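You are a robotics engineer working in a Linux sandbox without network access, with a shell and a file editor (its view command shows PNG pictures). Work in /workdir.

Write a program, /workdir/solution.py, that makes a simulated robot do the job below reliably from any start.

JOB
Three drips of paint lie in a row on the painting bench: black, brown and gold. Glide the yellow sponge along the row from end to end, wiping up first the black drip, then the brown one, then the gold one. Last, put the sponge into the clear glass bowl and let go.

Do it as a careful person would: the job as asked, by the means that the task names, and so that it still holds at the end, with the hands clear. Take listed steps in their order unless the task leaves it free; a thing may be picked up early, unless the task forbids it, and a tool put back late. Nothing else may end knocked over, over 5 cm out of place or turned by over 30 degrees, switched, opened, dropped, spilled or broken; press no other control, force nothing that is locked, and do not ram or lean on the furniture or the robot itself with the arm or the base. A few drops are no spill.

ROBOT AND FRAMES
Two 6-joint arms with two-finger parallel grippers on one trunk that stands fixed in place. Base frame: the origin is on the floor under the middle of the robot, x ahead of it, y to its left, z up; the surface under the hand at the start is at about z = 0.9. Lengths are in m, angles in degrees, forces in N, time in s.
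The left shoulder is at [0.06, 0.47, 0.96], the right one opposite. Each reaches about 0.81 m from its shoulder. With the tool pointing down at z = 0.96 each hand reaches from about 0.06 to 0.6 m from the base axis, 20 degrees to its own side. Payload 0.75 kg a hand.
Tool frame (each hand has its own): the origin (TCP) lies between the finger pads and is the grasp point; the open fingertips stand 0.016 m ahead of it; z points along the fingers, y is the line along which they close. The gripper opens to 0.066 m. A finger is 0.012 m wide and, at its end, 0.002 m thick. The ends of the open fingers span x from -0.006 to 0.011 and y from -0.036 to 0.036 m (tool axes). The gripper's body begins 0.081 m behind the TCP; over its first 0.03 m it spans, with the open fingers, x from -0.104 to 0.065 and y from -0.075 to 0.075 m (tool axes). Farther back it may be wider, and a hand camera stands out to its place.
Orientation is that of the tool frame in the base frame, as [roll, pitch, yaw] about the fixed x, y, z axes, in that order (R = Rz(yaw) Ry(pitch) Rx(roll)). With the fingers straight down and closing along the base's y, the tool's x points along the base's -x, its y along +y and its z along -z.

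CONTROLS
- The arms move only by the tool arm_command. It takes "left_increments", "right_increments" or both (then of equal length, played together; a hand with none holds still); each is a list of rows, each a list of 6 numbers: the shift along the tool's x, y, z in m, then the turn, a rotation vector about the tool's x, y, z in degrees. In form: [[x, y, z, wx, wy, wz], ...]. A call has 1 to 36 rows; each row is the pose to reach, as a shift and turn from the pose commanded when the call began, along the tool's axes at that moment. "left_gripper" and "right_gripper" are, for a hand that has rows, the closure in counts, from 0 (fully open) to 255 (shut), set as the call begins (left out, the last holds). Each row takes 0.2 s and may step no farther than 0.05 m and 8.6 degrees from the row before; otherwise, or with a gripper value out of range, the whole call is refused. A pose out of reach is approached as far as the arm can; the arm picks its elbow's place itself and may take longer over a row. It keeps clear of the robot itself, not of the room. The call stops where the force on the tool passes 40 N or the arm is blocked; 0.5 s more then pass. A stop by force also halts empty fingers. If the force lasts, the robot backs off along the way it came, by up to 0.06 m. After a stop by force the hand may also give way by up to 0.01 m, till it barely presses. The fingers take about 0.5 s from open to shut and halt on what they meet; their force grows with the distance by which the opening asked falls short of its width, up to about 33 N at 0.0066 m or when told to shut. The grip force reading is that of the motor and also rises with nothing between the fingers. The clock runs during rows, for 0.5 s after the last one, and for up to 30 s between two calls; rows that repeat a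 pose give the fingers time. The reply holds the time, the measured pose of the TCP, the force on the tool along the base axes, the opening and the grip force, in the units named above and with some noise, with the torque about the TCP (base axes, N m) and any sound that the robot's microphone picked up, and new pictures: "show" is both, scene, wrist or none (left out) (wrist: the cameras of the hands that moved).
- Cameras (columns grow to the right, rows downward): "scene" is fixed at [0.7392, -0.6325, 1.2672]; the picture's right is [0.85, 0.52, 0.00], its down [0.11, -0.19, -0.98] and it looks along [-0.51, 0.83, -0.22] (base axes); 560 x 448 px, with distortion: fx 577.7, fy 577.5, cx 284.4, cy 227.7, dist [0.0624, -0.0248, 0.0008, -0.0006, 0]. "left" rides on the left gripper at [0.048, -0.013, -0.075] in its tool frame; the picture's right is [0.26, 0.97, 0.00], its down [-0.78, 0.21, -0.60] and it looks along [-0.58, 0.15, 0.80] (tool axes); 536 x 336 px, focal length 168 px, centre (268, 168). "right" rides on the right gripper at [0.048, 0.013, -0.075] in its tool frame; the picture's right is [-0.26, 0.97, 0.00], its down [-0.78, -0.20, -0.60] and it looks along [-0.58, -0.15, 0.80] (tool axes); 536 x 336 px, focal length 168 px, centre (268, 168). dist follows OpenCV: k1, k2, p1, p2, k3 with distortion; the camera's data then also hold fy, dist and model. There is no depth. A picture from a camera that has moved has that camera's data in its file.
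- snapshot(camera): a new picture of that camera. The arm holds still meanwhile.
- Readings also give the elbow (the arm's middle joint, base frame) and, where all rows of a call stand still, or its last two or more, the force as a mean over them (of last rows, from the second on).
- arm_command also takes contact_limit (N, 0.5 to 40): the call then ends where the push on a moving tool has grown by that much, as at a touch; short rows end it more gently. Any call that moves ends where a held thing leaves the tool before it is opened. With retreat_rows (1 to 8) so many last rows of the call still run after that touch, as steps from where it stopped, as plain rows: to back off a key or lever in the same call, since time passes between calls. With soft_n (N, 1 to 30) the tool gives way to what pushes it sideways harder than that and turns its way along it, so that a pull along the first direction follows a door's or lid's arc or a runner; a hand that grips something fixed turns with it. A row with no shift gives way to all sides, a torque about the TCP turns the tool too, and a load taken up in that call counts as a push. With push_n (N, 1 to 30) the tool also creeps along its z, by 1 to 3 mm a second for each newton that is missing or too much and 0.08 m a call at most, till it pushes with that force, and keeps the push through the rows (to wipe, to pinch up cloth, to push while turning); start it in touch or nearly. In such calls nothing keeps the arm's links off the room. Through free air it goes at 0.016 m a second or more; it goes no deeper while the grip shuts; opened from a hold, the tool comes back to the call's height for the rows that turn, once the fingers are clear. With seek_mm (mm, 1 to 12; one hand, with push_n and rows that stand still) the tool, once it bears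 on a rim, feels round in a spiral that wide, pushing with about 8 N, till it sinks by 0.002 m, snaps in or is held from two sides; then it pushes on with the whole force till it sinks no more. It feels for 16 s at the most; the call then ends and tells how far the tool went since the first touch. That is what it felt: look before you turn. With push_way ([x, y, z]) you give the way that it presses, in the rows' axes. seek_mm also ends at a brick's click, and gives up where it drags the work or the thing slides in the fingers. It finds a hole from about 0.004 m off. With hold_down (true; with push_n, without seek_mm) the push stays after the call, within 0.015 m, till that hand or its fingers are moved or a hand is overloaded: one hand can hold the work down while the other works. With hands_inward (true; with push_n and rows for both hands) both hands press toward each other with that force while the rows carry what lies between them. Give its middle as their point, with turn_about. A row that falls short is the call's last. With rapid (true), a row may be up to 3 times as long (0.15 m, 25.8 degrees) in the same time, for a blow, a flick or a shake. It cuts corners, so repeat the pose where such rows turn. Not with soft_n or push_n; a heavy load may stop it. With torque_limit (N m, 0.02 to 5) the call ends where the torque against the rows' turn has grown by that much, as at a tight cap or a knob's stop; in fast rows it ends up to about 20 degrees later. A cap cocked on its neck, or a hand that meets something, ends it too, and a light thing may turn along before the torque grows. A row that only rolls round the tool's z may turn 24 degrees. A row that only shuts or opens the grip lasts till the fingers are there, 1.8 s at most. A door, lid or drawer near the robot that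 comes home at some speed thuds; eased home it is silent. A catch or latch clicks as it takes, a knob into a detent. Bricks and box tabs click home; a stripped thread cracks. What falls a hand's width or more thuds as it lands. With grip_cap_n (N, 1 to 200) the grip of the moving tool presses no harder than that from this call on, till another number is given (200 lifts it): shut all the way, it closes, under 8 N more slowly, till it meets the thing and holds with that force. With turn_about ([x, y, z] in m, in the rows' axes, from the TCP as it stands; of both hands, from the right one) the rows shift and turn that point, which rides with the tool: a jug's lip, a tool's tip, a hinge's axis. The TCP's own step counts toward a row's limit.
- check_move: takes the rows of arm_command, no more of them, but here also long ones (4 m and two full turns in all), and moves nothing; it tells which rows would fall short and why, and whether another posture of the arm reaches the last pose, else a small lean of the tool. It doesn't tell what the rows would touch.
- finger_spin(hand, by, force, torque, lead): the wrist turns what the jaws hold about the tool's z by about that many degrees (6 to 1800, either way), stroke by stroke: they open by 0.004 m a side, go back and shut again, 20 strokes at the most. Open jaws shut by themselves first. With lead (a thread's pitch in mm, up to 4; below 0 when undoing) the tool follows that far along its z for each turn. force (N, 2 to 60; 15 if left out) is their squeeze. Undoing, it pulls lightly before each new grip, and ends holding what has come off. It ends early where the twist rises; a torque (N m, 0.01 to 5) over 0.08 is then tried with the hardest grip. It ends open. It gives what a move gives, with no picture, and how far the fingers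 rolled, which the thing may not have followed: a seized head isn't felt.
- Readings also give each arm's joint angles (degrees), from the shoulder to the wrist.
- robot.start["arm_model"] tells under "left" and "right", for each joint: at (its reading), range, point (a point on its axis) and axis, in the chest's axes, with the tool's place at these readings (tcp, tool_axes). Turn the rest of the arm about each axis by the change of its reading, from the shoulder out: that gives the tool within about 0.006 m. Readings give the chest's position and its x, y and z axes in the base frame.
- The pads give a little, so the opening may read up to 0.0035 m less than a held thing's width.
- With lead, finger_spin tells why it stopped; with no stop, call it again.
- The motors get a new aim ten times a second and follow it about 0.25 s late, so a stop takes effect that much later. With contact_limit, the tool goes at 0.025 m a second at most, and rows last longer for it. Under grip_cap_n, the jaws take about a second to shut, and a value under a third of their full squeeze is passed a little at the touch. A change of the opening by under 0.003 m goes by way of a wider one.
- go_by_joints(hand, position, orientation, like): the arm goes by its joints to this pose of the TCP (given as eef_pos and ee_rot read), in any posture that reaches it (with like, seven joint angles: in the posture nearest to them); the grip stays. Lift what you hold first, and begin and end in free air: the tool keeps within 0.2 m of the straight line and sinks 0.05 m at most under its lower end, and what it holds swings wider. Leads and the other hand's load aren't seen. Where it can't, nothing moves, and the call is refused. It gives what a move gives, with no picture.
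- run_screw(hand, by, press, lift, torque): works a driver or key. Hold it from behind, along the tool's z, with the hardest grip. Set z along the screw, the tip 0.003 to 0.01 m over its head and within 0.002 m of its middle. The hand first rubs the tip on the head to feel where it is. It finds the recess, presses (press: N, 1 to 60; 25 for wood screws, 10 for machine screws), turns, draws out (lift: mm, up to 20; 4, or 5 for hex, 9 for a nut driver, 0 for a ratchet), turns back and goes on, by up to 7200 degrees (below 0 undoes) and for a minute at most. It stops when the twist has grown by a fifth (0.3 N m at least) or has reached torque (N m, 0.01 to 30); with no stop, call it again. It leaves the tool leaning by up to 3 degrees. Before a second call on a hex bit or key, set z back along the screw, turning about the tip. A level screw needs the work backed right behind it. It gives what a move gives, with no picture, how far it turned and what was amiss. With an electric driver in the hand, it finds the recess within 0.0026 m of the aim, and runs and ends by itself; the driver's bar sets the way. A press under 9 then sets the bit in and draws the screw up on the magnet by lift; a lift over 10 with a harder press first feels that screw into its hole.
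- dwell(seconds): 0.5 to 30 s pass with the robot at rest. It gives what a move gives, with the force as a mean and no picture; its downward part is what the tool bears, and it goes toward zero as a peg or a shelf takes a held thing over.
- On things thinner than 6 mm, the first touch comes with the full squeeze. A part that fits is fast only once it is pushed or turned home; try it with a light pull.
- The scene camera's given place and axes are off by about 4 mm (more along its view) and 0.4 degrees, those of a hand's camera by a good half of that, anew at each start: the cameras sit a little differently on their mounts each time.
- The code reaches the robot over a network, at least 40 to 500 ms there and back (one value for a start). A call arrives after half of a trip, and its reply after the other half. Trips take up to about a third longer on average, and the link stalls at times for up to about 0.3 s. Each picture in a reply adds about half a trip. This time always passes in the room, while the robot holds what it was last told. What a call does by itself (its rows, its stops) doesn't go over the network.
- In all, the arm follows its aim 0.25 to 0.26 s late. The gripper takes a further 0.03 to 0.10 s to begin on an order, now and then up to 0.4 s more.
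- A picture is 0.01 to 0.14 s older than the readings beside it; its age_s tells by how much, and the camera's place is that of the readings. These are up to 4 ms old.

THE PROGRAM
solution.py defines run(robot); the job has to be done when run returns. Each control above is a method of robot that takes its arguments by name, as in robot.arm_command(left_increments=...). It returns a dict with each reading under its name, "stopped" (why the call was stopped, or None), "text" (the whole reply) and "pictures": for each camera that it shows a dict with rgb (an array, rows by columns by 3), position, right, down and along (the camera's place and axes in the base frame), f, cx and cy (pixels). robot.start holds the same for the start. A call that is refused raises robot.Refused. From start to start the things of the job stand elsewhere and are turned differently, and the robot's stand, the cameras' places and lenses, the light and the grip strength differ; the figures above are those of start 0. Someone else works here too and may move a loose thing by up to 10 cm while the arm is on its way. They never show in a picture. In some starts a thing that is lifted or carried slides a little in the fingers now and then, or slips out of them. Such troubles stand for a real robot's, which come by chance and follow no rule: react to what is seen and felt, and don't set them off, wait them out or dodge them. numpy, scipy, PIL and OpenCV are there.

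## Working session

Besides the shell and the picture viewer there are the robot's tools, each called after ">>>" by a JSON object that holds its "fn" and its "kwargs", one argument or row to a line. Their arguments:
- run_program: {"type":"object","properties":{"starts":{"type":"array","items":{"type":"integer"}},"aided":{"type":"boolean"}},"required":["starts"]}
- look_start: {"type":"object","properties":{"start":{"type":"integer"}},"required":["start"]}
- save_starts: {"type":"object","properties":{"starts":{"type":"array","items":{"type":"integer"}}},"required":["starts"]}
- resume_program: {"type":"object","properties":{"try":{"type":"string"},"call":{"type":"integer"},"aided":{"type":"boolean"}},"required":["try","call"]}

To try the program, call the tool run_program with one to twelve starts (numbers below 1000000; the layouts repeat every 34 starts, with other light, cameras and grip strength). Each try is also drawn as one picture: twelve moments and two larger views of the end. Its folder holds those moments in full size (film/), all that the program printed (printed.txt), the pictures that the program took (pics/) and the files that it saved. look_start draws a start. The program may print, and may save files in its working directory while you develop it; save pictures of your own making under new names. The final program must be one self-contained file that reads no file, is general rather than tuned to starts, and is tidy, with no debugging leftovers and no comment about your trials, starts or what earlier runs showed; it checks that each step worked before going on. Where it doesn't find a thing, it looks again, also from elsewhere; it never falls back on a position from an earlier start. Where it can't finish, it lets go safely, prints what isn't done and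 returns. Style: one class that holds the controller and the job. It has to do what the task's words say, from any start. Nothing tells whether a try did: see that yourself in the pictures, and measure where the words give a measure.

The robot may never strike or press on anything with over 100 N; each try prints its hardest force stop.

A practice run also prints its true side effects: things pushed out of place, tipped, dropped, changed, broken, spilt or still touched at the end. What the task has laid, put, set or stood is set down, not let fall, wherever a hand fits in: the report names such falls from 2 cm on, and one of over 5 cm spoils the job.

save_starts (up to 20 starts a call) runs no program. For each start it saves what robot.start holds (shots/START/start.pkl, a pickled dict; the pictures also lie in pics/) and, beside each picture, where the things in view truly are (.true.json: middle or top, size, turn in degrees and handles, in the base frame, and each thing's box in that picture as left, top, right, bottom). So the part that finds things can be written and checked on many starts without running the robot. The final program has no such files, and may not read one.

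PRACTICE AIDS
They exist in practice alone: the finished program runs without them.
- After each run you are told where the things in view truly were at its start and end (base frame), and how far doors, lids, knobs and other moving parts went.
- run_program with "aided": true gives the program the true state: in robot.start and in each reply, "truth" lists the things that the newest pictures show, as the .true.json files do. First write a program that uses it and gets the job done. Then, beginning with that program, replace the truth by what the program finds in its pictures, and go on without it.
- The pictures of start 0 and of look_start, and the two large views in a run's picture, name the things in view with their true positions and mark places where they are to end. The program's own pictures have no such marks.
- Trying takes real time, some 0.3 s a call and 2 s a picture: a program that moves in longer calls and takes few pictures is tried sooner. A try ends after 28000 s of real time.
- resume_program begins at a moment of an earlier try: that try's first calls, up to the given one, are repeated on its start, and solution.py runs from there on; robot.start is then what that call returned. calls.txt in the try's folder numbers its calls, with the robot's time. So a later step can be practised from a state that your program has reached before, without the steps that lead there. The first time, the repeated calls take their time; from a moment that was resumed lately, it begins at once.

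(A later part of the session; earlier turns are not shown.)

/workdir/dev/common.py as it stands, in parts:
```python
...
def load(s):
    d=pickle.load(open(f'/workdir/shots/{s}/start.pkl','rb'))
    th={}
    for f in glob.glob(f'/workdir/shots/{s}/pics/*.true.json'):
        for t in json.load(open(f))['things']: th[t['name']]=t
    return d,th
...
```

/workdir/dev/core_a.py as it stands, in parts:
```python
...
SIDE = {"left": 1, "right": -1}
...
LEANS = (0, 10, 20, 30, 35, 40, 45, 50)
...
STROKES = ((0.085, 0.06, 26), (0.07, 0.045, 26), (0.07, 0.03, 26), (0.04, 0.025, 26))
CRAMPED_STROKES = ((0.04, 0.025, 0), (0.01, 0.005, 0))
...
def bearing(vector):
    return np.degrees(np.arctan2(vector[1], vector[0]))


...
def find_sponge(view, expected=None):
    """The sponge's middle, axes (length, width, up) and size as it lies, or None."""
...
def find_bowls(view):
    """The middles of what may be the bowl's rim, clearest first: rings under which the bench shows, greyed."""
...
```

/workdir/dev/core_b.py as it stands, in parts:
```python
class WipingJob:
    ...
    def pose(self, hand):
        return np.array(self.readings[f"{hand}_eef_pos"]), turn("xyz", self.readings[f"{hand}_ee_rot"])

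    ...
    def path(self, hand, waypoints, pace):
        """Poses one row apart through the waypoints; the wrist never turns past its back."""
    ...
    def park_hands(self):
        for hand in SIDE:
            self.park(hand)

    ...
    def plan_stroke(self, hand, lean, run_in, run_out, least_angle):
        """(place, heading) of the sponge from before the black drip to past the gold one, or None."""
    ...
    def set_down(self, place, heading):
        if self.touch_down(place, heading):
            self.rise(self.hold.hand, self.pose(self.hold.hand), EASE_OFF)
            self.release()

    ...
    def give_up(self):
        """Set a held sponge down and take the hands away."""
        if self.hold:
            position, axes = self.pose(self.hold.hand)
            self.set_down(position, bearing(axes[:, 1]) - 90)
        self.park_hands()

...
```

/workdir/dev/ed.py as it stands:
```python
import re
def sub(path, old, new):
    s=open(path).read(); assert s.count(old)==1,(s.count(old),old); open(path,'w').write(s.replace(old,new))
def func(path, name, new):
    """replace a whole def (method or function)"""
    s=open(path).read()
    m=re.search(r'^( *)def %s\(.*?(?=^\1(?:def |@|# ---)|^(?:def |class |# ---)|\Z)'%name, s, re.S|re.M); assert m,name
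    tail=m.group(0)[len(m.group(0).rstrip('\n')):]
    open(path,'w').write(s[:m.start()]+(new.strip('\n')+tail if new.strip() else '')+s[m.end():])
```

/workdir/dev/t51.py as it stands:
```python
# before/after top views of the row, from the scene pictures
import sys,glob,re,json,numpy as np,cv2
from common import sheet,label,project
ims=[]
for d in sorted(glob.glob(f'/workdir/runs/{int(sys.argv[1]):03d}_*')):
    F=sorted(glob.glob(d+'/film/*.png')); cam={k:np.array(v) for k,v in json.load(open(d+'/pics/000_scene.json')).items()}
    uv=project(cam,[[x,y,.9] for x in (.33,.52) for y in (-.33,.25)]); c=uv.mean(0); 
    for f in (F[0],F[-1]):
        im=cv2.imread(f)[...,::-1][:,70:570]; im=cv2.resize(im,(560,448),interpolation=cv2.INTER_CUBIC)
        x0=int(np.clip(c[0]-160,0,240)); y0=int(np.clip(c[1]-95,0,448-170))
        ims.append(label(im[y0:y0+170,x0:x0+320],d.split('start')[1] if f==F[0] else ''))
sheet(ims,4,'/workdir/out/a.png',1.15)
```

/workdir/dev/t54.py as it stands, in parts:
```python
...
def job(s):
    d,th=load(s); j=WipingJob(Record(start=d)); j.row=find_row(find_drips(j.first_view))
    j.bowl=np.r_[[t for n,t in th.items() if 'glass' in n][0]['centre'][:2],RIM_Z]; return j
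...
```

View /workdir/out/a.png

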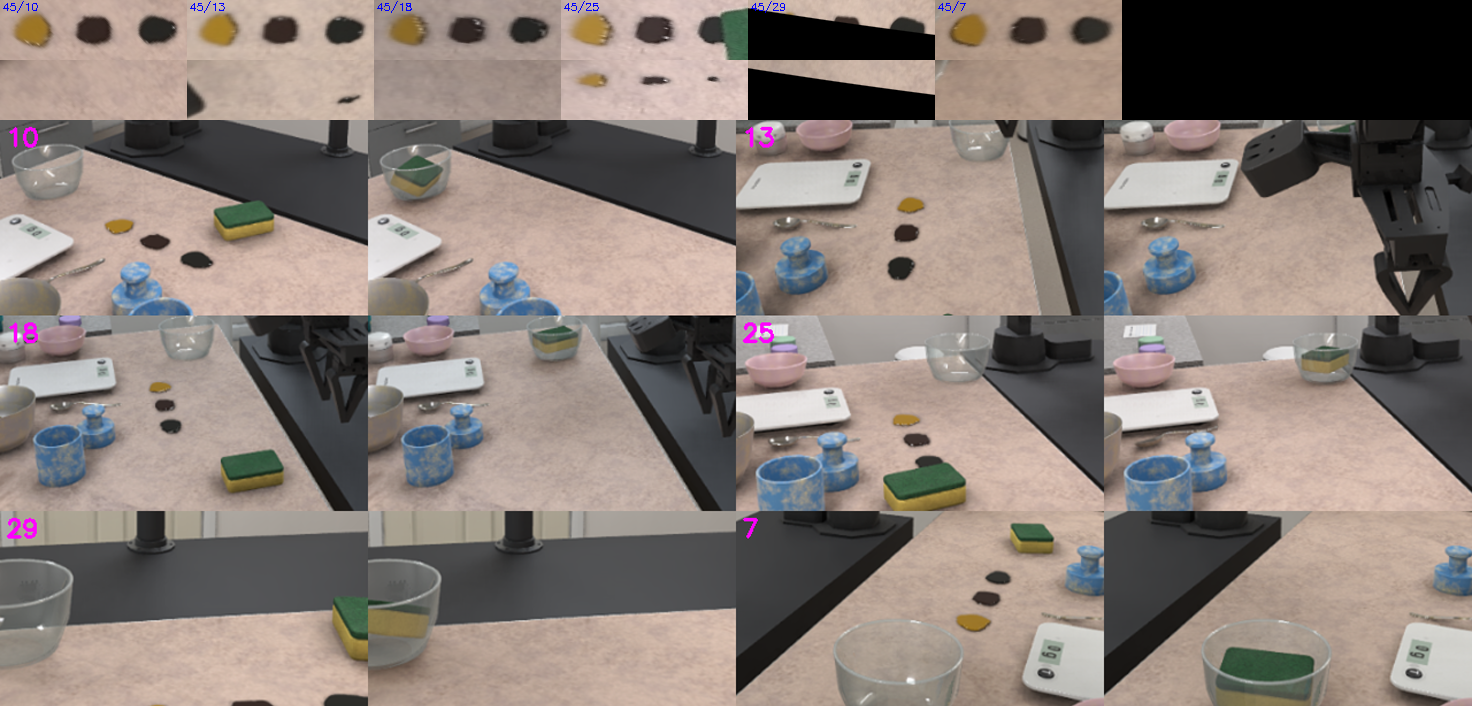

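```bash
cd /workdir/dev; cat core_a.py core_b.py > ../solution.py; python3 - <<'E'
import ast,re,collections
s=open('/workdir/solution.py').read(); t=ast.parse(s)
names=collections.Counter(re.findall(r'[A-Za-z_]\w*',s))
for n in ast.walk(t):
    if isinstance(n,ast.FunctionDef):
        if names[n.name]<2: print('unused func',n.name)
        src=ast.get_source_segment(s,n); c=collections.Counter(x.id for x in ast.walk(n) if isinstance(x,ast.Name) and isinstance(x.ctx,ast.Load))
        for a in n.args.args:
            if not c[a.arg]: print('unused arg',n.name,a.arg)
        for x in ast.walk(n):
            if isinstance(x,ast.Name) and isinstance(x.ctx,ast.Store) and not c[x.id] and x.id!='_': print('unused var',n.name,x.id)
for n in t.body:
    if isinstance(n,ast.Assign):
        for x in ast.walk(n.targets[0]):
            if isinstance(x,ast.Name) and names[x.id]<2: print('unused const',x.id)
print(max(map(len,s.split('\n'))),len(s.split('\n')),repr(s[-80:]))
print([l for l in s.split('\n') if len(l)>120])
print(re.findall(r'.*(?:truth|open\(|pickle|print\().*',s))
E
sed -n 1,50p ../solution.py
```

```text
unused func __init__
120 1105 'le}).")\n            self.give_up()\n\n\ndef run(robot):\n    WipingJob(robot).run()\n'
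[]
['            print(f"Not done: {\' and \'.join(undone)} ({trouble}).")']
"""Wipe a row of three paint drips with the sponge, then put the sponge into the glass bowl.

The scene camera gives the layout. The sponge is about as wide as the jaws open and the arms
are soft, so gripping and placing are steered by the hand cameras, relative to the fingers.
Where one arm cannot do the next step, the sponge is handed over by way of the bench.
"""
from itertools import chain, permutations, product
from types import SimpleNamespace as Record

import cv2
import numpy as np
from scipy import ndimage
from scipy.optimize import least_squares
from scipy.spatial.transform import Rotation

UP = np.array([0.0, 0.0, 1.0])
SIDE = {"left": 1, "right": -1}

# The things of the job (m).
BENCH_Z = 0.9
SPONGE_FLAT = (0.095, 0.065, 0.032)
SPONGE_ON_EDGE = (0.095, 0.032, 0.065)
SCOURER = 0.006                     # thickness of the sponge's green layer
RIM_RADIUS = 0.0635
RIM_Z = BENCH_Z + 0.079
SEAT_DEPTH = 0.041                  # of the sponge's middle under the rim, when it rests in the bowl

# The robot (m). Tool-frame figures are the left hand's; the right one is its mirror image.
UPPER_ARM, FOREARM, HAND = 0.306, 0.300, 0.200
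WRIST_REACH, WRIST_BEND = 0.595, 121
JAWS_OPEN = 0.066
ROW_SHIFT, ROW_TURN = 0.048, 8.3    # the most that one row may hold
FRICTION_LAG = np.array([0.05, 0.75, 0, 0.45, 0.1, 0.3, 0.25])      # degrees by which a moving joint trails
FINGERTIP = np.array([0.005, 0.034, 0.018])
FINGER_EDGES = np.array([
    [[0.0172, -0.034, -0.0087], [0.0079, -0.034, 0.0181], [-0.0035, -0.034, 0.0185], [-0.0057, -0.034, 0.0041]],
    [[-0.0081, 0.034, -0.0079], [-0.0026, 0.034, 0.0178], [0.0080, 0.034, 0.0173], [0.0153, 0.034, -0.0070]]])
GRIP_DEPTH = 0.019                  # of the fingertips under the sponge's top
PINCH_N, PINCH_LIMIT = 7, 0.5       # the grip, and the share of its width that the sponge keeps at least
LEANS = (0, 10, 20, 30, 35, 40, 45, 50)
PRESS_N = 2                         # the joints' friction adds some newtons to this
EASE_OFF = 0.015                    # how far the hand is above the sponge's rest when it opens
# The open fingers' way round the sponge: the lower tip's depth, the roll and the shift across.
APPROACH = ((-0.035, 22, -0.006), (-0.02, 22, -0.006))
ROLL_IN = ((-0.005, 21, -0.006), (0.007, 20, -0.004), (0.008, 17, 0.002), (0.0095, 12, 0.005), (0.011, 6, 0.008),
           (0.013, 0, 0.010))
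# Strokes, the best first: the run before the black drip and past the gold one, and the least angle between
# the sponge's length and the row (set across it, the sponge sweeps a wider track). The first has reach to spare.
STROKES = ((0.085, 0.06, 26), (0.07, 0.045, 26), (0.07, 0.03, 26), (0.04, 0.025, 26))
CRAMPED_STROKES = ((0.04, 0.025, 0), (0.01, 0.005, 0))
```

```bash
cd /workdir/dev; python3 - <<'E'
from ed import *
func('core_b.py','give_up','''    def give_up(self):
        """Set a held sponge down and take the hands away."""
        try:
            if self.hold:
                position, axes = self.pose(self.hold.hand)
                self.set_down(position, bearing(axes[:, 1]) - 90)
            self.park_hands()
        except (RuntimeError, self.robot.Refused) as trouble:
            print(f"The hands are not clear ({trouble}).")
''')
import random
random.seed(5); L=list(range(34))+[9,10]; random.shuffle(L)
S=[34*random.randrange(100,29000)+l for l in L]
for k in range(0,36,12): print(S[k:k+12],[s%34 for s in S[k:k+12]])
E
cp core_a.py core_a.v7; cp core_b.py core_b.v7; cat core_a.py core_b.py > ../solution.py; tail -32 ../solution.py; python3 -c "import sys; sys.path.insert(0,'/workdir'); import solution"; rm -rf /workdir/__pycache__
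```

```text
[188182, 975366, 188889, 325699, 352828, 225008, 604155, 979500, 758584, 700529, 231561, 205782] [26, 8, 19, 13, 10, 30, 9, 28, 10, 27, 21, 14]
[772822, 222738, 430361, 336266, 27404, 405799, 465648, 188317, 165733, 297308, 75987, 373131] [2, 4, 23, 6, 0, 9, 18, 25, 17, 12, 31, 15]
[339127, 914059, 675313, 656436, 7160, 667393, 758700, 791855, 379849, 76975, 348726, 399312] [11, 3, 5, 32, 20, 7, 24, 29, 1, 33, 22, 16]
        self.bowl = bowls[0] if bowls else 2 * self.row[2] - self.row[0] + [-0.07, 0, 0.04]
        if len(bowls) != 1:
            self.locate_bowl()
        self.other_rings = [rim.place for rim in find_rims(self.first_view)
                            if rim.support > 0.4 and apart(rim.place, self.bowl) > 0.08]
        self.sponge = find_sponge(self.first_view)
        self.sponge_last = self.sponge.centre if self.sponge else 2 * self.row[0] - self.row[2]

    def give_up(self):
        """Set a held sponge down and take the hands away."""
        try:
            if self.hold:
                position, axes = self.pose(self.hold.hand)
                self.set_down(position, bearing(axes[:, 1]) - 90)
            self.park_hands()
        except (RuntimeError, self.robot.Refused) as trouble:
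            print(f"The hands are not clear ({trouble}).")

    def run(self):
        undone = ["wiping up the drips", "putting the sponge into the bowl"]
        try:
            self.survey()
            for step in (self.wipe_row, self.put_in_bowl):
                step()
                undone.pop(0)
        except (RuntimeError, self.robot.Refused) as trouble:
            print(f"Not done: {' and '.join(undone)} ({trouble}).")
            self.give_up()


def run(robot):
    WipingJob(robot).run()
```

>>> {"fn": "run_program", "kwargs": {
  "starts": [188182,975366,188889,325699,352828,225008,604155,979500,758584,700529,231561,205782]
}}

```text
start 188182: the program ran to its end; ended at 8 s after 4 calls; force stops 0; side effects: none; picture: runs/046_start188182/film.png
truly, at the start (base frame, m): sponge middle [0.537, 0.265, 0.916]; glass test bowl middle [0.449, -0.395, 0.94], turned 83.0 degrees; kitchen scale tare button middle [0.614, -0.275, 0.919], slid to -0.0 (shut 0.0, open 0.002); mint green paintbrush middle [0.637, 0.555, 0.904], turned -12.0 degrees
truly, at the end (base frame, m): sponge middle [0.537, 0.265, 0.916]; glass test bowl middle [0.449, -0.395, 0.94], turned 83.0 degrees; mint green paintbrush middle [0.637, 0.555, 0.904], turned -12.0 degrees; kitchen scale tare button middle [0.614, -0.275, 0.919], slid to -0.0 (shut 0.0, open 0.002)
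truly, parts that move: kitchen scale tare button slides from 0 (shut) to 2 (open) mm: -0 at the start, -0 to -0 on the way, -0 at the end
Not done: wiping up the drips and putting the sponge into the bowl (neither hand reaches along the whole row).

start 975366: the program ran to its end; ended at 127 s after 96 calls; force stops 0; side effects: none; picture: runs/046_start975366/film.png
truly, at the start (base frame, m): sponge middle [0.37, 0.371, 0.916]; glass test bowl middle [0.368, -0.232, 0.94], turned -100.0 degrees; blue mould plunger middle [0.59, 0.205, 0.932], turned -90.0 degrees; shower steamer middle [0.63, -0.5, 0.921], turned -90.0 degrees; shower steamer middle [0.63, -0.425, 0.921], turned -90.0 degrees
truly, at the end (base frame, m): sponge middle [0.368, -0.232, 0.941]; glass test bowl middle [0.368, -0.232, 0.94], turned -100.0 degrees; shower steamer middle [0.63, -0.5, 0.921], turned -90.0 degrees; shower steamer middle [0.63, -0.425, 0.921], turned -90.0 degrees
truly, parts that move: kitchen scale tare button slides from 0 (shut) to 2 (open) mm: -0 at the start, -0 to -0 on the way, -0 at the end; dial turns from 0 (shut) to 355 (open) degrees: 0 at the start, 0 to 0 on the way, 0 at the end

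start 188889: the program ran to its end; ended at 119 s after 102 calls; force stops 0; side effects: none; picture: runs/046_start188889/film.png
truly, at the start (base frame, m): sponge middle [0.372, 0.267, 0.916]; glass test bowl middle [0.481, -0.347, 0.94], turned 96.0 degrees; kitchen scale tare button middle [0.614, -0.225, 0.919], slid to -0.0 (shut 0.0, open 0.002); blue mould plunger middle [0.64, 0.105, 0.932], turned -90.0 degrees
truly, at the end (base frame, m): sponge middle [0.48, -0.347, 0.942]; glass test bowl middle [0.481, -0.347, 0.94], turned 96.0 degrees
truly, parts that move: kitchen scale tare button slides from 0 (shut) to 2 (open) mm: -0 at the start, -0 to -0 on the way, -0 at the end; dial turns from 0 (shut) to 355 (open) degrees: 0 at the start, 0 to 0 on the way, 0 at the end

start 325699: the program ran to its end; ended at 155 s after 102 calls; force stops 0; side effects: none; picture: runs/046_start325699/film.png
truly, at the start (base frame, m): sponge middle [0.373, 0.339, 0.916]; glass test bowl middle [0.313, -0.235, 0.94], turned 97.0 degrees; blue mould plunger middle [0.59, 0.155, 0.932], turned -90.0 degrees; kitchen scale tare button middle [0.564, -0.175, 0.919], slid to -0.0 (shut 0.0, open 0.002); blue mould sleeve middle [0.65, 0.26, 0.937], turned -90.0 degrees; teaspoon middle [0.605, 0.015, 0.907], turned -6.0 degrees
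truly, at the end (base frame, m): sponge middle [0.311, -0.231, 0.938]; glass test bowl middle [0.313, -0.235, 0.94], turned 97.0 degrees; shower steamer middle [0.63, -0.475, 0.921], turned -90.0 degrees; shower steamer middle [0.63, -0.55, 0.921], turned -90.0 degrees; mint green paintbrush middle [0.587, 0.655, 0.904], turned -12.0 degrees
truly, parts that move: kitchen scale tare button slides from 0 (shut) to 2 (open) mm: -0 at the start, -0 to -0 on the way, -0 at the end; turntable plate turns from 0 (shut) to 360 (open) degrees: 0 at the start, 0 to 0 on the way, 0 at the end; dial turns from 0 (shut) to 355 (open) degrees: 0 at the start, 0 to 0 on the way, 0 at the end

start 352828: the program ran to its end; ended at 152 s after 112 calls; force stops 0; side effects: none; picture: runs/046_start352828/film.png
truly, at the start (base frame, m): sponge middle [0.375, 0.096, 0.916]; glass test bowl middle [0.487, -0.303, 0.94], turned -101.0 degrees; kitchen scale tare button middle [0.614, -0.225, 0.919], slid to -0.0 (shut 0.0, open 0.002); blue mould plunger middle [0.64, 0.105, 0.932], turned -90.0 degrees
truly, at the end (base frame, m): sponge middle [0.488, -0.302, 0.94]; glass test bowl middle [0.487, -0.303, 0.94], turned -101.0 degrees; mint green paintbrush middle [0.637, 0.605, 0.904], turned -12.0 degrees
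truly, parts that move: kitchen scale tare button slides from 0 (shut) to 2 (open) mm: -0 at the start, -0 to -0 on the way, -0 at the end; turntable plate turns from 0 (shut) to 360 (open) degrees: 0 at the start, 0 to 0 on the way, 0 at the end; dial turns from 0 (shut) to 355 (open) degrees: 0 at the start, 0 to 0 on the way, 0 at the end

start 225008: the program ran to its end; ended at 122 s after 93 calls; force stops 0; side effects: none; picture: runs/046_start225008/film.png
truly, at the start (base frame, m): sponge middle [0.474, 0.342, 0.916]; glass test bowl middle [0.349, -0.206, 0.94], turned -12.0 degrees; blue mould plunger middle [0.59, 0.155, 0.932], turned -90.0 degrees; shower steamer middle [0.63, -0.475, 0.921], turned -90.0 degrees; shower steamer middle [0.63, -0.55, 0.921], turned -90.0 degrees; blue mould sleeve middle [0.65, 0.26, 0.937], turned -90.0 degrees; teaspoon middle [0.605, 0.015, 0.907], turned -6.0 degrees
truly, at the end (base frame, m): sponge middle [0.349, -0.205, 0.941]; glass test bowl middle [0.349, -0.206, 0.94], turned -12.0 degrees; shower steamer middle [0.63, -0.475, 0.921], turned -90.0 degrees; shower steamer middle [0.63, -0.55, 0.921], turned -90.0 degrees
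truly, parts that move: turntable plate turns from 0 (shut) to 360 (open) degrees: 0 at the start, 0 to 0 on the way, 0 at the end; kitchen scale tare button slides from 0 (shut) to 2 (open) mm: -0 at the start, -0 to -0 on the way, -0 at the end; dial turns from 0 (shut) to 355 (open) degrees: 0 at the start, 0 to 0 on the way, 0 at the end

start 604155: the program ran to its end; ended at 107 s after 97 calls; force stops 0; side effects: none; picture: runs/046_start604155/film.png
truly, at the start (base frame, m): sponge middle [0.285, 0.113, 0.916]; glass test bowl middle [0.331, -0.284, 0.94], turned 150.0 degrees; mint green paintbrush middle [0.587, 0.555, 0.904], turned -12.0 degrees; kitchen scale tare button middle [0.564, -0.275, 0.919], slid to -0.0 (shut 0.0, open 0.002)
truly, at the end (base frame, m): sponge middle [0.331, -0.283, 0.939]; glass test bowl middle [0.331, -0.284, 0.94], turned 150.0 degrees; mint green paintbrush middle [0.587, 0.555, 0.904], turned -12.0 degrees; kitchen scale tare button middle [0.564, -0.275, 0.919], slid to -0.0 (shut 0.0, open 0.002); shower steamer middle [0.63, -0.575, 0.921], turned -90.0 degrees; pink weighing bowl middle [0.65, -0.405, 0.926], turned -90.0 degrees; shower steamer middle [0.63, -0.65, 0.921], turned -90.0 degrees
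truly, parts that move: kitchen scale tare button slides from 0 (shut) to 2 (open) mm: -0 at the start, -0 to -0 on the way, -0 at the end; dial turns from 0 (shut) to 355 (open) degrees: 0 at the start, 0 to 0 on the way, 0 at the end

start 979500: the program ran to its end; ended at 110 s after 102 calls; force stops 0; side effects: none; picture: runs/046_start979500/film.png
truly, at the start (base frame, m): sponge middle [0.383, 0.255, 0.916]; glass test bowl middle [0.423, -0.287, 0.94], turned -18.0 degrees; blue mould plunger middle [0.64, 0.155, 0.932], turned -90.0 degrees; shower steamer middle [0.68, -0.475, 0.921], turned -90.0 degrees
truly, at the end (base frame, m): sponge middle [0.425, -0.288, 0.939]; glass test bowl middle [0.423, -0.287, 0.94], turned -18.0 degrees
truly, parts that move: kitchen scale tare button slides from 0 (shut) to 2 (open) mm: -0 at the start, -0 to -0 on the way, -0 at the end; dial turns from 0 (shut) to 355 (open) degrees: 0 at the start, 0 to 0 on the way, 0 at the end

start 758584: the program ran to its end; ended at 109 s after 98 calls; force stops 0; side effects: none; picture: runs/046_start758584/film.png
truly, at the start (base frame, m): sponge middle [0.375, 0.096, 0.916]; glass test bowl middle [0.487, -0.303, 0.94], turned -101.0 degrees; kitchen scale tare button middle [0.614, -0.225, 0.919], slid to -0.0 (shut 0.0, open 0.002); mint green paintbrush middle [0.637, 0.605, 0.904], turned -12.0 degrees
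truly, at the end (base frame, m): sponge middle [0.486, -0.303, 0.94]; glass test bowl middle [0.487, -0.303, 0.94], turned -101.0 degrees
truly, parts that move: kitchen scale tare button slides from 0 (shut) to 2 (open) mm: -0 at the start, -0 to -0 on the way, -0 at the end; turntable plate turns from 0 (shut) to 360 (open) degrees: 0 at the start, 0 to 0 on the way, 0 at the end; dial turns from 0 (shut) to 355 (open) degrees: 0 at the start, 0 to 0 on the way, 0 at the end

start 700529: the program ran to its end; ended at 106 s after 95 calls; force stops 0; side effects: none; picture: runs/046_start700529/film.png
truly, at the start (base frame, m): sponge middle [0.389, 0.401, 0.916]; glass test bowl middle [0.392, -0.234, 0.94], turned 37.0 degrees; blue mould plunger middle [0.59, 0.205, 0.932], turned -90.0 degrees; shower steamer middle [0.63, -0.5, 0.921], turned -90.0 degrees; shower steamer middle [0.63, -0.425, 0.921], turned -90.0 degrees; teaspoon middle [0.605, 0.065, 0.907], turned -6.0 degrees; blue mould sleeve middle [0.65, 0.31, 0.937], turned -90.0 degrees
truly, at the end (base frame, m): sponge middle [0.393, -0.233, 0.94]; glass test bowl middle [0.392, -0.234, 0.94], turned 37.0 degrees; shower steamer middle [0.63, -0.5, 0.921], turned -90.0 degrees; shower steamer middle [0.63, -0.425, 0.921], turned -90.0 degrees; mint green paintbrush middle [0.587, 0.705, 0.904], turned -12.0 degrees; blue mould sleeve middle [0.65, 0.31, 0.937], turned -90.0 degrees
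truly, parts that move: turntable plate turns from 0 (shut) to 360 (open) degrees: 0 at the start, 0 to 0 on the way, 0 at the end; kitchen scale tare button slides from 0 (shut) to 2 (open) mm: -0 at the start, -0 to -0 on the way, -0 at the end; dial turns from 0 (shut) to 355 (open) degrees: 0 at the start, 0 to 0 on the way, 0 at the end

start 231561: the program ran to its end; ended at 161 s after 102 calls; force stops 0; side effects: none; picture: runs/046_start231561/film.png
truly, at the start (base frame, m): sponge middle [0.29, 0.205, 0.916]; glass test bowl middle [0.387, -0.269, 0.94], turned 26.0 degrees; blue mould plunger middle [0.59, 0.105, 0.932], turned -90.0 degrees; kitchen scale tare button middle [0.564, -0.225, 0.919], slid to -0.0 (shut 0.0, open 0.002)
truly, at the end (base frame, m): sponge middle [0.386, -0.269, 0.942]; glass test bowl middle [0.387, -0.269, 0.94], turned 26.0 degrees; shower steamer middle [0.63, -0.525, 0.921], turned -90.0 degrees; shower steamer middle [0.63, -0.6, 0.921], turned -90.0 degrees; kitchen scale tare button middle [0.564, -0.225, 0.919], slid to -0.0 (shut 0.0, open 0.002); pink weighing bowl middle [0.65, -0.355, 0.926], turned -90.0 degrees
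truly, parts that move: kitchen scale tare button slides from 0 (shut) to 2 (open) mm: -0 at the start, -0 to -0 on the way, -0 at the end; dial turns from 0 (shut) to 355 (open) degrees: 0 at the start, 0 to 0 on the way, 0 at the end

start 205782: the program ran to its end; ended at 124 s after 107 calls; force stops 0; side effects: none; picture: runs/046_start205782/film.png
truly, at the start (base frame, m): sponge middle [0.321, 0.199, 0.916]; glass test bowl middle [0.388, -0.218, 0.94], turned 15.0 degrees; kitchen scale tare button middle [0.564, -0.175, 0.919], slid to -0.0 (shut 0.0, open 0.002); blue mould plunger middle [0.59, 0.155, 0.932], turned -90.0 degrees
truly, at the end (base frame, m): sponge middle [0.388, -0.218, 0.942]; glass test bowl middle [0.388, -0.218, 0.94], turned 15.0 degrees; shower steamer middle [0.63, -0.475, 0.921], turned -90.0 degrees; shower steamer middle [0.63, -0.55, 0.921], turned -90.0 degrees; mint green paintbrush middle [0.587, 0.655, 0.904], turned -12.0 degrees
truly, parts that move: kitchen scale tare button slides from 0 (shut) to 2 (open) mm: -0 at the start, -0 to -0 on the way, -0 at the end; dial turns from 0 (shut) to 355 (open) degrees: 0 at the start, 0 to 0 on the way, 0 at the end
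```

>>> {"fn": "save_starts", "kwargs": {
  "starts": [188182]
}}

```text
shots/188182: start.pkl, pics/000_scene.true.json, pics/000_right.true.json, pics/000_left.true.json
```

```bash
cd /workdir/dev; python3 t51.py 46; cat ../runs/046_start188182/calls.txt | cut -c1-200; ls ../runs/046_start188182/pics
```

```text
1 3.5 s arm_command
2 4.3 s arm_command
3 6.8 s arm_command
4 7.6 s arm_command
000_left.json
000_left.png
000_right.json
000_right.png
000_scene.json
000_scene.png
```

View /workdir/out/a.png

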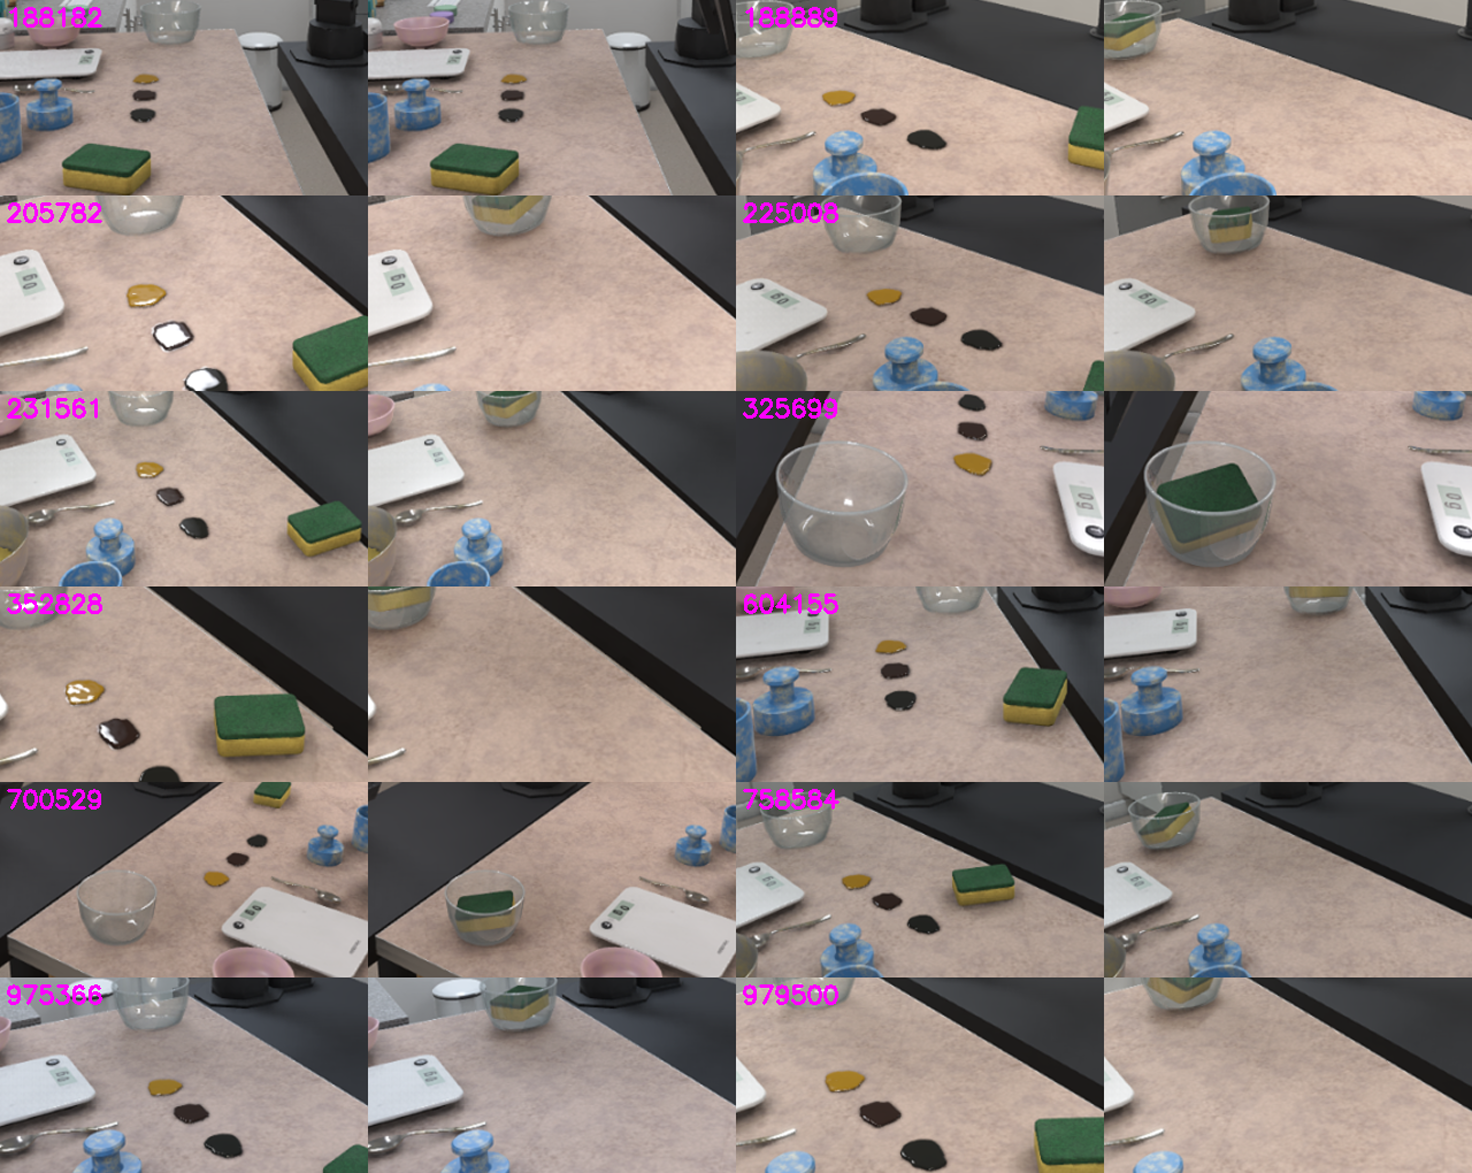

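```bash
cd /workdir/dev; cat > t57.py <<'E'
from t54 import *
import glob
np.set_printoptions(precision=3,suppress=True,linewidth=200)
for s in (26,60,188182):
    j=job(s); d,th=load(s); v=j.first_view; sp=find_sponge(v)
    print(s,j.row[:,:2].ravel(),'cam',v['position'],v['along'],'bowl',find_bowls(v),j.bowl,'sp',sp and sp.centre,th['sponge']['centre'], j.shoulders)
    print([(k,[g for g in product(SIDE,LEANS) if j.plan_stroke(*g,*k)]) for k in STROKES+CRAMPED_STROKES])
print(len(glob.glob('/workdir/shots/*')))
E
python3 t57.py
```

```text
26 [ 0.503  0.05   0.502 -0.044  0.499 -0.136] cam [1.079 0.756 1.482] [-0.735 -0.557 -0.387] bowl [array([ 0.443, -0.392,  0.979])] [ 0.449 -0.395  0.979] sp [0.542 0.274 0.917] [0.537, 0.265, 0.916] {'left': array([0.06, 0.47, 0.96]), 'right': array([ 0.06, -0.47,  0.96])}
[((0.085, 0.06, 26), []), ((0.07, 0.045, 26), [('right', 50)]), ((0.07, 0.03, 26), [('right', 50)]), ((0.04, 0.025, 26), [('right', 40), ('right', 45), ('right', 50)]), ((0.04, 0.025, 0), [('right', 40), ('right', 45), ('right', 50)]), ((0.01, 0.005, 0), [('right', 35), ('right', 40), ('right', 45), ('right', 50)])]
60 [ 0.512  0.037  0.511 -0.056  0.508 -0.144] cam [ 0.623 -0.885  1.38 ] [-0.328  0.842 -0.428] bowl [array([ 0.454, -0.397,  0.979])] [ 0.449 -0.395  0.979] sp [0.551 0.256 0.916] [0.537, 0.265, 0.916] {'left': array([0.06, 0.47, 0.96]), 'right': array([ 0.06, -0.47,  0.96])}
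[((0.085, 0.06, 26), [('right', 50)]), ((0.07, 0.045, 26), [('right', 45), ('right', 50)]), ((0.07, 0.03, 26), [('right', 45), ('right', 50)]), ((0.04, 0.025, 26), [('right', 40), ('right', 45), ('right', 50)]), ((0.04, 0.025, 0), [('right', 40), ('right', 45), ('right', 50)]), ((0.01, 0.005, 0), [('right', 35), ('right', 40), ('right', 45), ('right', 50)])]
188182 [ 0.493  0.046  0.493 -0.046  0.492 -0.136] cam [0.459 1.091 1.303] [-0.115 -0.969 -0.219] bowl [array([ 0.609, -0.007,  0.979])] [ 0.449 -0.395  0.979] sp [0.532 0.268 0.916] [0.537, 0.265, 0.916] {'left': array([0.06, 0.47, 0.96]), 'right': array([ 0.06, -0.47,  0.96])}
[((0.085, 0.06, 26), [('right', 50)]), ((0.07, 0.045, 26), [('right', 45), ('right', 50)]), ((0.07, 0.03, 26), [('right', 45), ('right', 50)]), ((0.04, 0.025, 26), [('right', 40), ('right', 45), ('right', 50)]), ((0.04, 0.025, 0), [('right', 40), ('right', 45), ('right', 50)]), ((0.01, 0.005, 0), [('left', 50), ('right', 30), ('right', 35), ('right', 40), ('right', 45), ('right', 50)])]
81
```

>>> {"fn": "save_starts", "kwargs": {
  "starts": [500000,500001,500002,500003,500004,500005,500006,500007,500008,500009,500010,500011,500012,500013,500014,500015,500016,500017,500018,500019]
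}}

```text
shots/500000: start.pkl, pics/000_scene.true.json, pics/000_right.true.json, pics/000_left.true.json
shots/500001: start.pkl, pics/000_scene.true.json, pics/000_right.true.json, pics/000_left.true.json
shots/500002: start.pkl, pics/000_scene.true.json, pics/000_right.true.json, pics/000_left.true.json
shots/500003: start.pkl, pics/000_scene.true.json, pics/000_right.true.json, pics/000_left.true.json
shots/500004: start.pkl, pics/000_scene.true.json, pics/000_right.true.json, pics/000_left.true.json
shots/500005: start.pkl, pics/000_scene.true.json, pics/000_right.true.json, pics/000_left.true.json
shots/500006: start.pkl, pics/000_scene.true.json, pics/000_right.true.json, pics/000_left.true.json
shots/500007: start.pkl, pics/000_scene.true.json, pics/000_right.true.json, pics/000_left.true.json
shots/500008: start.pkl, pics/000_scene.true.json, pics/000_right.true.json, pics/000_left.true.json
shots/500009: start.pkl, pics/000_scene.true.json, pics/000_right.true.json, pics/000_left.true.json
shots/500010: start.pkl, pics/000_scene.true.json, pics/000_right.true.json, pics/000_left.true.json
shots/500011: start.pkl, pics/000_scene.true.json, pics/000_right.true.json, pics/000_left.true.json
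shots/500012: start.pkl, pics/000_scene.true.json, pics/000_right.true.json, pics/000_left.true.json
shots/500013: start.pkl, pics/000_scene.true.json, pics/000_right.true.json, pics/000_left.true.json
shots/500014: start.pkl, pics/000_scene.true.json, pics/000_right.true.json, pics/000_left.true.json
shots/500015: start.pkl, pics/000_scene.true.json, pics/000_right.true.json, pics/000_left.true.json
shots/500016: start.pkl, pics/000_scene.true.json, pics/000_right.true.json, pics/000_left.true.json
shots/500017: start.pkl, pics/000_scene.true.json, pics/000_right.true.json, pics/000_left.true.json
shots/500018: start.pkl, pics/000_scene.true.json, pics/000_right.true.json, pics/000_left.true.json
shots/500019: start.pkl, pics/000_scene.true.json, pics/000_right.true.json, pics/000_left.true.json
```

>>> {"fn": "save_starts", "kwargs": {
  "starts": [500020,500021,500022,500023,500024,500025,500026,500027,500028,500029,500030,500031,500032,500033,500034,500035,500036,500037,500038,500039]
}}

```text
shots/500020: start.pkl, pics/000_scene.true.json, pics/000_right.true.json, pics/000_left.true.json
shots/500021: start.pkl, pics/000_scene.true.json, pics/000_right.true.json, pics/000_left.true.json
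shots/500022: start.pkl, pics/000_scene.true.json, pics/000_right.true.json, pics/000_left.true.json
shots/500023: start.pkl, pics/000_scene.true.json, pics/000_right.true.json, pics/000_left.true.json
shots/500024: start.pkl, pics/000_scene.true.json, pics/000_right.true.json, pics/000_left.true.json
shots/500025: start.pkl, pics/000_scene.true.json, pics/000_right.true.json, pics/000_left.true.json
shots/500026: start.pkl, pics/000_scene.true.json, pics/000_right.true.json, pics/000_left.true.json
shots/500027: start.pkl, pics/000_scene.true.json, pics/000_right.true.json, pics/000_left.true.json
shots/500028: start.pkl, pics/000_scene.true.json, pics/000_right.true.json, pics/000_left.true.json
shots/500029: start.pkl, pics/000_scene.true.json, pics/000_right.true.json, pics/000_left.true.json
shots/500030: start.pkl, pics/000_scene.true.json, pics/000_right.true.json, pics/000_left.true.json
shots/500031: start.pkl, pics/000_scene.true.json, pics/000_right.true.json, pics/000_left.true.json
shots/500032: start.pkl, pics/000_scene.true.json, pics/000_right.true.json, pics/000_left.true.json
shots/500033: start.pkl, pics/000_scene.true.json, pics/000_right.true.json, pics/000_left.true.json
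shots/500034: start.pkl, pics/000_scene.true.json, pics/000_right.true.json, pics/000_left.true.json
shots/500035: start.pkl, pics/000_scene.true.json, pics/000_right.true.json, pics/000_left.true.json
shots/500036: start.pkl, pics/000_scene.true.json, pics/000_right.true.json, pics/000_left.true.json
shots/500037: start.pkl, pics/000_scene.true.json, pics/000_right.true.json, pics/000_left.true.json
shots/500038: start.pkl, pics/000_scene.true.json, pics/000_right.true.json, pics/000_left.true.json
shots/500039: start.pkl, pics/000_scene.true.json, pics/000_right.true.json, pics/000_left.true.json
```

>>> {"fn": "save_starts", "kwargs": {
  "starts": [500040,500041,500042,500043,500044,500045,500046,500047,500048,500049,500050,500051,500052,500053,500054,500055,500056,500057,500058,500059]
}}

```text
shots/500040: start.pkl, pics/000_scene.true.json, pics/000_right.true.json, pics/000_left.true.json
shots/500041: start.pkl, pics/000_scene.true.json, pics/000_right.true.json, pics/000_left.true.json
shots/500042: start.pkl, pics/000_scene.true.json, pics/000_right.true.json, pics/000_left.true.json
shots/500043: start.pkl, pics/000_scene.true.json, pics/000_right.true.json, pics/000_left.true.json
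shots/500044: start.pkl, pics/000_scene.true.json, pics/000_right.true.json, pics/000_left.true.json
shots/500045: start.pkl, pics/000_scene.true.json, pics/000_right.true.json, pics/000_left.true.json
shots/500046: start.pkl, pics/000_scene.true.json, pics/000_right.true.json, pics/000_left.true.json
shots/500047: start.pkl, pics/000_scene.true.json, pics/000_right.true.json, pics/000_left.true.json
shots/500048: start.pkl, pics/000_scene.true.json, pics/000_right.true.json, pics/000_left.true.json
shots/500049: start.pkl, pics/000_scene.true.json, pics/000_right.true.json, pics/000_left.true.json
shots/500050: start.pkl, pics/000_scene.true.json, pics/000_right.true.json, pics/000_left.true.json
shots/500051: start.pkl, pics/000_scene.true.json, pics/000_right.true.json, pics/000_left.true.json
shots/500052: start.pkl, pics/000_scene.true.json, pics/000_right.true.json, pics/000_left.true.json
shots/500053: start.pkl, pics/000_scene.true.json, pics/000_right.true.json, pics/000_left.true.json
shots/500054: start.pkl, pics/000_scene.true.json, pics/000_right.true.json, pics/000_left.true.json
shots/500055: start.pkl, pics/000_scene.true.json, pics/000_right.true.json, pics/000_left.true.json
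shots/500056: start.pkl, pics/000_scene.true.json, pics/000_right.true.json, pics/000_left.true.json
shots/500057: start.pkl, pics/000_scene.true.json, pics/000_right.true.json, pics/000_left.true.json
shots/500058: start.pkl, pics/000_scene.true.json, pics/000_right.true.json, pics/000_left.true.json
shots/500059: start.pkl, pics/000_scene.true.json, pics/000_right.true.json, pics/000_left.true.json
```

>>> {"fn": "save_starts", "kwargs": {
  "starts": [100,101,102,103,104,105,106,107,108,109,110,111,112,113,114,115,116,117,118,119]
}}

```text
shots/100: start.pkl, pics/000_scene.true.json, pics/000_right.true.json, pics/000_left.true.json
shots/101: start.pkl, pics/000_scene.true.json, pics/000_right.true.json, pics/000_left.true.json
shots/102: start.pkl, pics/000_scene.true.json, pics/000_right.true.json, pics/000_left.true.json
shots/103: start.pkl, pics/000_scene.true.json, pics/000_right.true.json, pics/000_left.true.json
shots/104: start.pkl, pics/000_scene.true.json, pics/000_right.true.json, pics/000_left.true.json
shots/105: start.pkl, pics/000_scene.true.json, pics/000_right.true.json, pics/000_left.true.json
shots/106: start.pkl, pics/000_scene.true.json, pics/000_right.true.json, pics/000_left.true.json
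shots/107: start.pkl, pics/000_scene.true.json, pics/000_right.true.json, pics/000_left.true.json
shots/108: start.pkl, pics/000_scene.true.json, pics/000_right.true.json, pics/000_left.true.json
shots/109: start.pkl, pics/000_scene.true.json, pics/000_right.true.json, pics/000_left.true.json
shots/110: start.pkl, pics/000_scene.true.json, pics/000_right.true.json, pics/000_left.true.json
shots/111: start.pkl, pics/000_scene.true.json, pics/000_right.true.json, pics/000_left.true.json
shots/112: start.pkl, pics/000_scene.true.json, pics/000_right.true.json, pics/000_left.true.json
shots/113: start.pkl, pics/000_scene.true.json, pics/000_right.true.json, pics/000_left.true.json
shots/114: start.pkl, pics/000_scene.true.json, pics/000_right.true.json, pics/000_left.true.json
shots/115: start.pkl, pics/000_scene.true.json, pics/000_right.true.json, pics/000_left.true.json
shots/116: start.pkl, pics/000_scene.true.json, pics/000_right.true.json, pics/000_left.true.json
shots/117: start.pkl, pics/000_scene.true.json, pics/000_right.true.json, pics/000_left.true.json
shots/118: start.pkl, pics/000_scene.true.json, pics/000_right.true.json, pics/000_left.true.json
shots/119: start.pkl, pics/000_scene.true.json, pics/000_right.true.json, pics/000_left.true.json
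```

>>> {"fn": "save_starts", "kwargs": {
  "starts": [120,121,122,123,124,125,126,127,128,129,130,131,132,133,134,135,136,137,138,139]
}}

```text
shots/120: start.pkl, pics/000_scene.true.json, pics/000_right.true.json, pics/000_left.true.json
shots/121: start.pkl, pics/000_scene.true.json, pics/000_right.true.json, pics/000_left.true.json
shots/122: start.pkl, pics/000_scene.true.json, pics/000_right.true.json, pics/000_left.true.json
shots/123: start.pkl, pics/000_scene.true.json, pics/000_right.true.json, pics/000_left.true.json
shots/124: start.pkl, pics/000_scene.true.json, pics/000_right.true.json, pics/000_left.true.json
shots/125: start.pkl, pics/000_scene.true.json, pics/000_right.true.json, pics/000_left.true.json
shots/126: start.pkl, pics/000_scene.true.json, pics/000_right.true.json, pics/000_left.true.json
shots/127: start.pkl, pics/000_scene.true.json, pics/000_right.true.json, pics/000_left.true.json
shots/128: start.pkl, pics/000_scene.true.json, pics/000_right.true.json, pics/000_left.true.json
shots/129: start.pkl, pics/000_scene.true.json, pics/000_right.true.json, pics/000_left.true.json
shots/130: start.pkl, pics/000_scene.true.json, pics/000_right.true.json, pics/000_left.true.json
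shots/131: start.pkl, pics/000_scene.true.json, pics/000_right.true.json, pics/000_left.true.json
shots/132: start.pkl, pics/000_scene.true.json, pics/000_right.true.json, pics/000_left.true.json
shots/133: start.pkl, pics/000_scene.true.json, pics/000_right.true.json, pics/000_left.true.json
shots/134: start.pkl, pics/000_scene.true.json, pics/000_right.true.json, pics/000_left.true.json
shots/135: start.pkl, pics/000_scene.true.json, pics/000_right.true.json, pics/000_left.true.json
shots/136: start.pkl, pics/000_scene.true.json, pics/000_right.true.json, pics/000_left.true.json
shots/137: start.pkl, pics/000_scene.true.json, pics/000_right.true.json, pics/000_left.true.json
shots/138: start.pkl, pics/000_scene.true.json, pics/000_right.true.json, pics/000_left.true.json
shots/139: start.pkl, pics/000_scene.true.json, pics/000_right.true.json, pics/000_left.true.json
```

>>> {"fn": "save_starts", "kwargs": {
  "starts": [140,141,142,143,144,145,146,147,148,149,150,151,152,153,154,155,156,157,158,159]
}}

```text
shots/140: start.pkl, pics/000_scene.true.json, pics/000_right.true.json, pics/000_left.true.json
shots/141: start.pkl, pics/000_scene.true.json, pics/000_right.true.json, pics/000_left.true.json
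shots/142: start.pkl, pics/000_scene.true.json, pics/000_right.true.json, pics/000_left.true.json
shots/143: start.pkl, pics/000_scene.true.json, pics/000_right.true.json, pics/000_left.true.json
shots/144: start.pkl, pics/000_scene.true.json, pics/000_right.true.json, pics/000_left.true.json
shots/145: start.pkl, pics/000_scene.true.json, pics/000_right.true.json, pics/000_left.true.json
shots/146: start.pkl, pics/000_scene.true.json, pics/000_right.true.json, pics/000_left.true.json
shots/147: start.pkl, pics/000_scene.true.json, pics/000_right.true.json, pics/000_left.true.json
shots/148: start.pkl, pics/000_scene.true.json, pics/000_right.true.json, pics/000_left.true.json
shots/149: start.pkl, pics/000_scene.true.json, pics/000_right.true.json, pics/000_left.true.json
shots/150: start.pkl, pics/000_scene.true.json, pics/000_right.true.json, pics/000_left.true.json
shots/151: start.pkl, pics/000_scene.true.json, pics/000_right.true.json, pics/000_left.true.json
shots/152: start.pkl, pics/000_scene.true.json, pics/000_right.true.json, pics/000_left.true.json
shots/153: start.pkl, pics/000_scene.true.json, pics/000_right.true.json, pics/000_left.true.json
shots/154: start.pkl, pics/000_scene.true.json, pics/000_right.true.json, pics/000_left.true.json
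shots/155: start.pkl, pics/000_scene.true.json, pics/000_right.true.json, pics/000_left.true.json
shots/156: start.pkl, pics/000_scene.true.json, pics/000_right.true.json, pics/000_left.true.json
shots/157: start.pkl, pics/000_scene.true.json, pics/000_right.true.json, pics/000_left.true.json
shots/158: start.pkl, pics/000_scene.true.json, pics/000_right.true.json, pics/000_left.true.json
shots/159: start.pkl, pics/000_scene.true.json, pics/000_right.true.json, pics/000_left.true.json
```

>>> {"fn": "save_starts", "kwargs": {
  "starts": [160,161,162,163,164,165,166,167,168,169,170,171,172,173,174,175,176,177,178,179]
}}

```text
shots/160: start.pkl, pics/000_scene.true.json, pics/000_right.true.json, pics/000_left.true.json
shots/161: start.pkl, pics/000_scene.true.json, pics/000_right.true.json, pics/000_left.true.json
shots/162: start.pkl, pics/000_scene.true.json, pics/000_right.true.json, pics/000_left.true.json
shots/163: start.pkl, pics/000_scene.true.json, pics/000_right.true.json, pics/000_left.true.json
shots/164: start.pkl, pics/000_scene.true.json, pics/000_right.true.json, pics/000_left.true.json
shots/165: start.pkl, pics/000_scene.true.json, pics/000_right.true.json, pics/000_left.true.json
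shots/166: start.pkl, pics/000_scene.true.json, pics/000_right.true.json, pics/000_left.true.json
shots/167: start.pkl, pics/000_scene.true.json, pics/000_right.true.json, pics/000_left.true.json
shots/168: start.pkl, pics/000_scene.true.json, pics/000_right.true.json, pics/000_left.true.json
shots/169: start.pkl, pics/000_scene.true.json, pics/000_right.true.json, pics/000_left.true.json
shots/170: start.pkl, pics/000_scene.true.json, pics/000_right.true.json, pics/000_left.true.json
shots/171: start.pkl, pics/000_scene.true.json, pics/000_right.true.json, pics/000_left.true.json
shots/172: start.pkl, pics/000_scene.true.json, pics/000_right.true.json, pics/000_left.true.json
shots/173: start.pkl, pics/000_scene.true.json, pics/000_right.true.json, pics/000_left.true.json
shots/174: start.pkl, pics/000_scene.true.json, pics/000_right.true.json, pics/000_left.true.json
shots/175: start.pkl, pics/000_scene.true.json, pics/000_right.true.json, pics/000_left.true.json
shots/176: start.pkl, pics/000_scene.true.json, pics/000_right.true.json, pics/000_left.true.json
shots/177: start.pkl, pics/000_scene.true.json, pics/000_right.true.json, pics/000_left.true.json
shots/178: start.pkl, pics/000_scene.true.json, pics/000_right.true.json, pics/000_left.true.json
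shots/179: start.pkl, pics/000_scene.true.json, pics/000_right.true.json, pics/000_left.true.json
```

>>> {"fn": "save_starts", "kwargs": {
  "starts": [180,181,182,183,184,185,186,187,188,189,190,191,192,193,194,195,196,197,198,199]
}}

```text
shots/180: start.pkl, pics/000_scene.true.json, pics/000_right.true.json, pics/000_left.true.json
shots/181: start.pkl, pics/000_scene.true.json, pics/000_right.true.json, pics/000_left.true.json
shots/182: start.pkl, pics/000_scene.true.json, pics/000_right.true.json, pics/000_left.true.json
shots/183: start.pkl, pics/000_scene.true.json, pics/000_right.true.json, pics/000_left.true.json
shots/184: start.pkl, pics/000_scene.true.json, pics/000_right.true.json, pics/000_left.true.json
shots/185: start.pkl, pics/000_scene.true.json, pics/000_right.true.json, pics/000_left.true.json
shots/186: start.pkl, pics/000_scene.true.json, pics/000_right.true.json, pics/000_left.true.json
shots/187: start.pkl, pics/000_scene.true.json, pics/000_right.true.json, pics/000_left.true.json
shots/188: start.pkl, pics/000_scene.true.json, pics/000_right.true.json, pics/000_left.true.json
shots/189: start.pkl, pics/000_scene.true.json, pics/000_right.true.json, pics/000_left.true.json
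shots/190: start.pkl, pics/000_scene.true.json, pics/000_right.true.json, pics/000_left.true.json
shots/191: start.pkl, pics/000_scene.true.json, pics/000_right.true.json, pics/000_left.true.json
shots/192: start.pkl, pics/000_scene.true.json, pics/000_right.true.json, pics/000_left.true.json
shots/193: start.pkl, pics/000_scene.true.json, pics/000_right.true.json, pics/000_left.true.json
shots/194: start.pkl, pics/000_scene.true.json, pics/000_right.true.json, pics/000_left.true.json
shots/195: start.pkl, pics/000_scene.true.json, pics/000_right.true.json, pics/000_left.true.json
shots/196: start.pkl, pics/000_scene.true.json, pics/000_right.true.json, pics/000_left.true.json
shots/197: start.pkl, pics/000_scene.true.json, pics/000_right.true.json, pics/000_left.true.json
shots/198: start.pkl, pics/000_scene.true.json, pics/000_right.true.json, pics/000_left.true.json
shots/199: start.pkl, pics/000_scene.true.json, pics/000_right.true.json, pics/000_left.true.json
```

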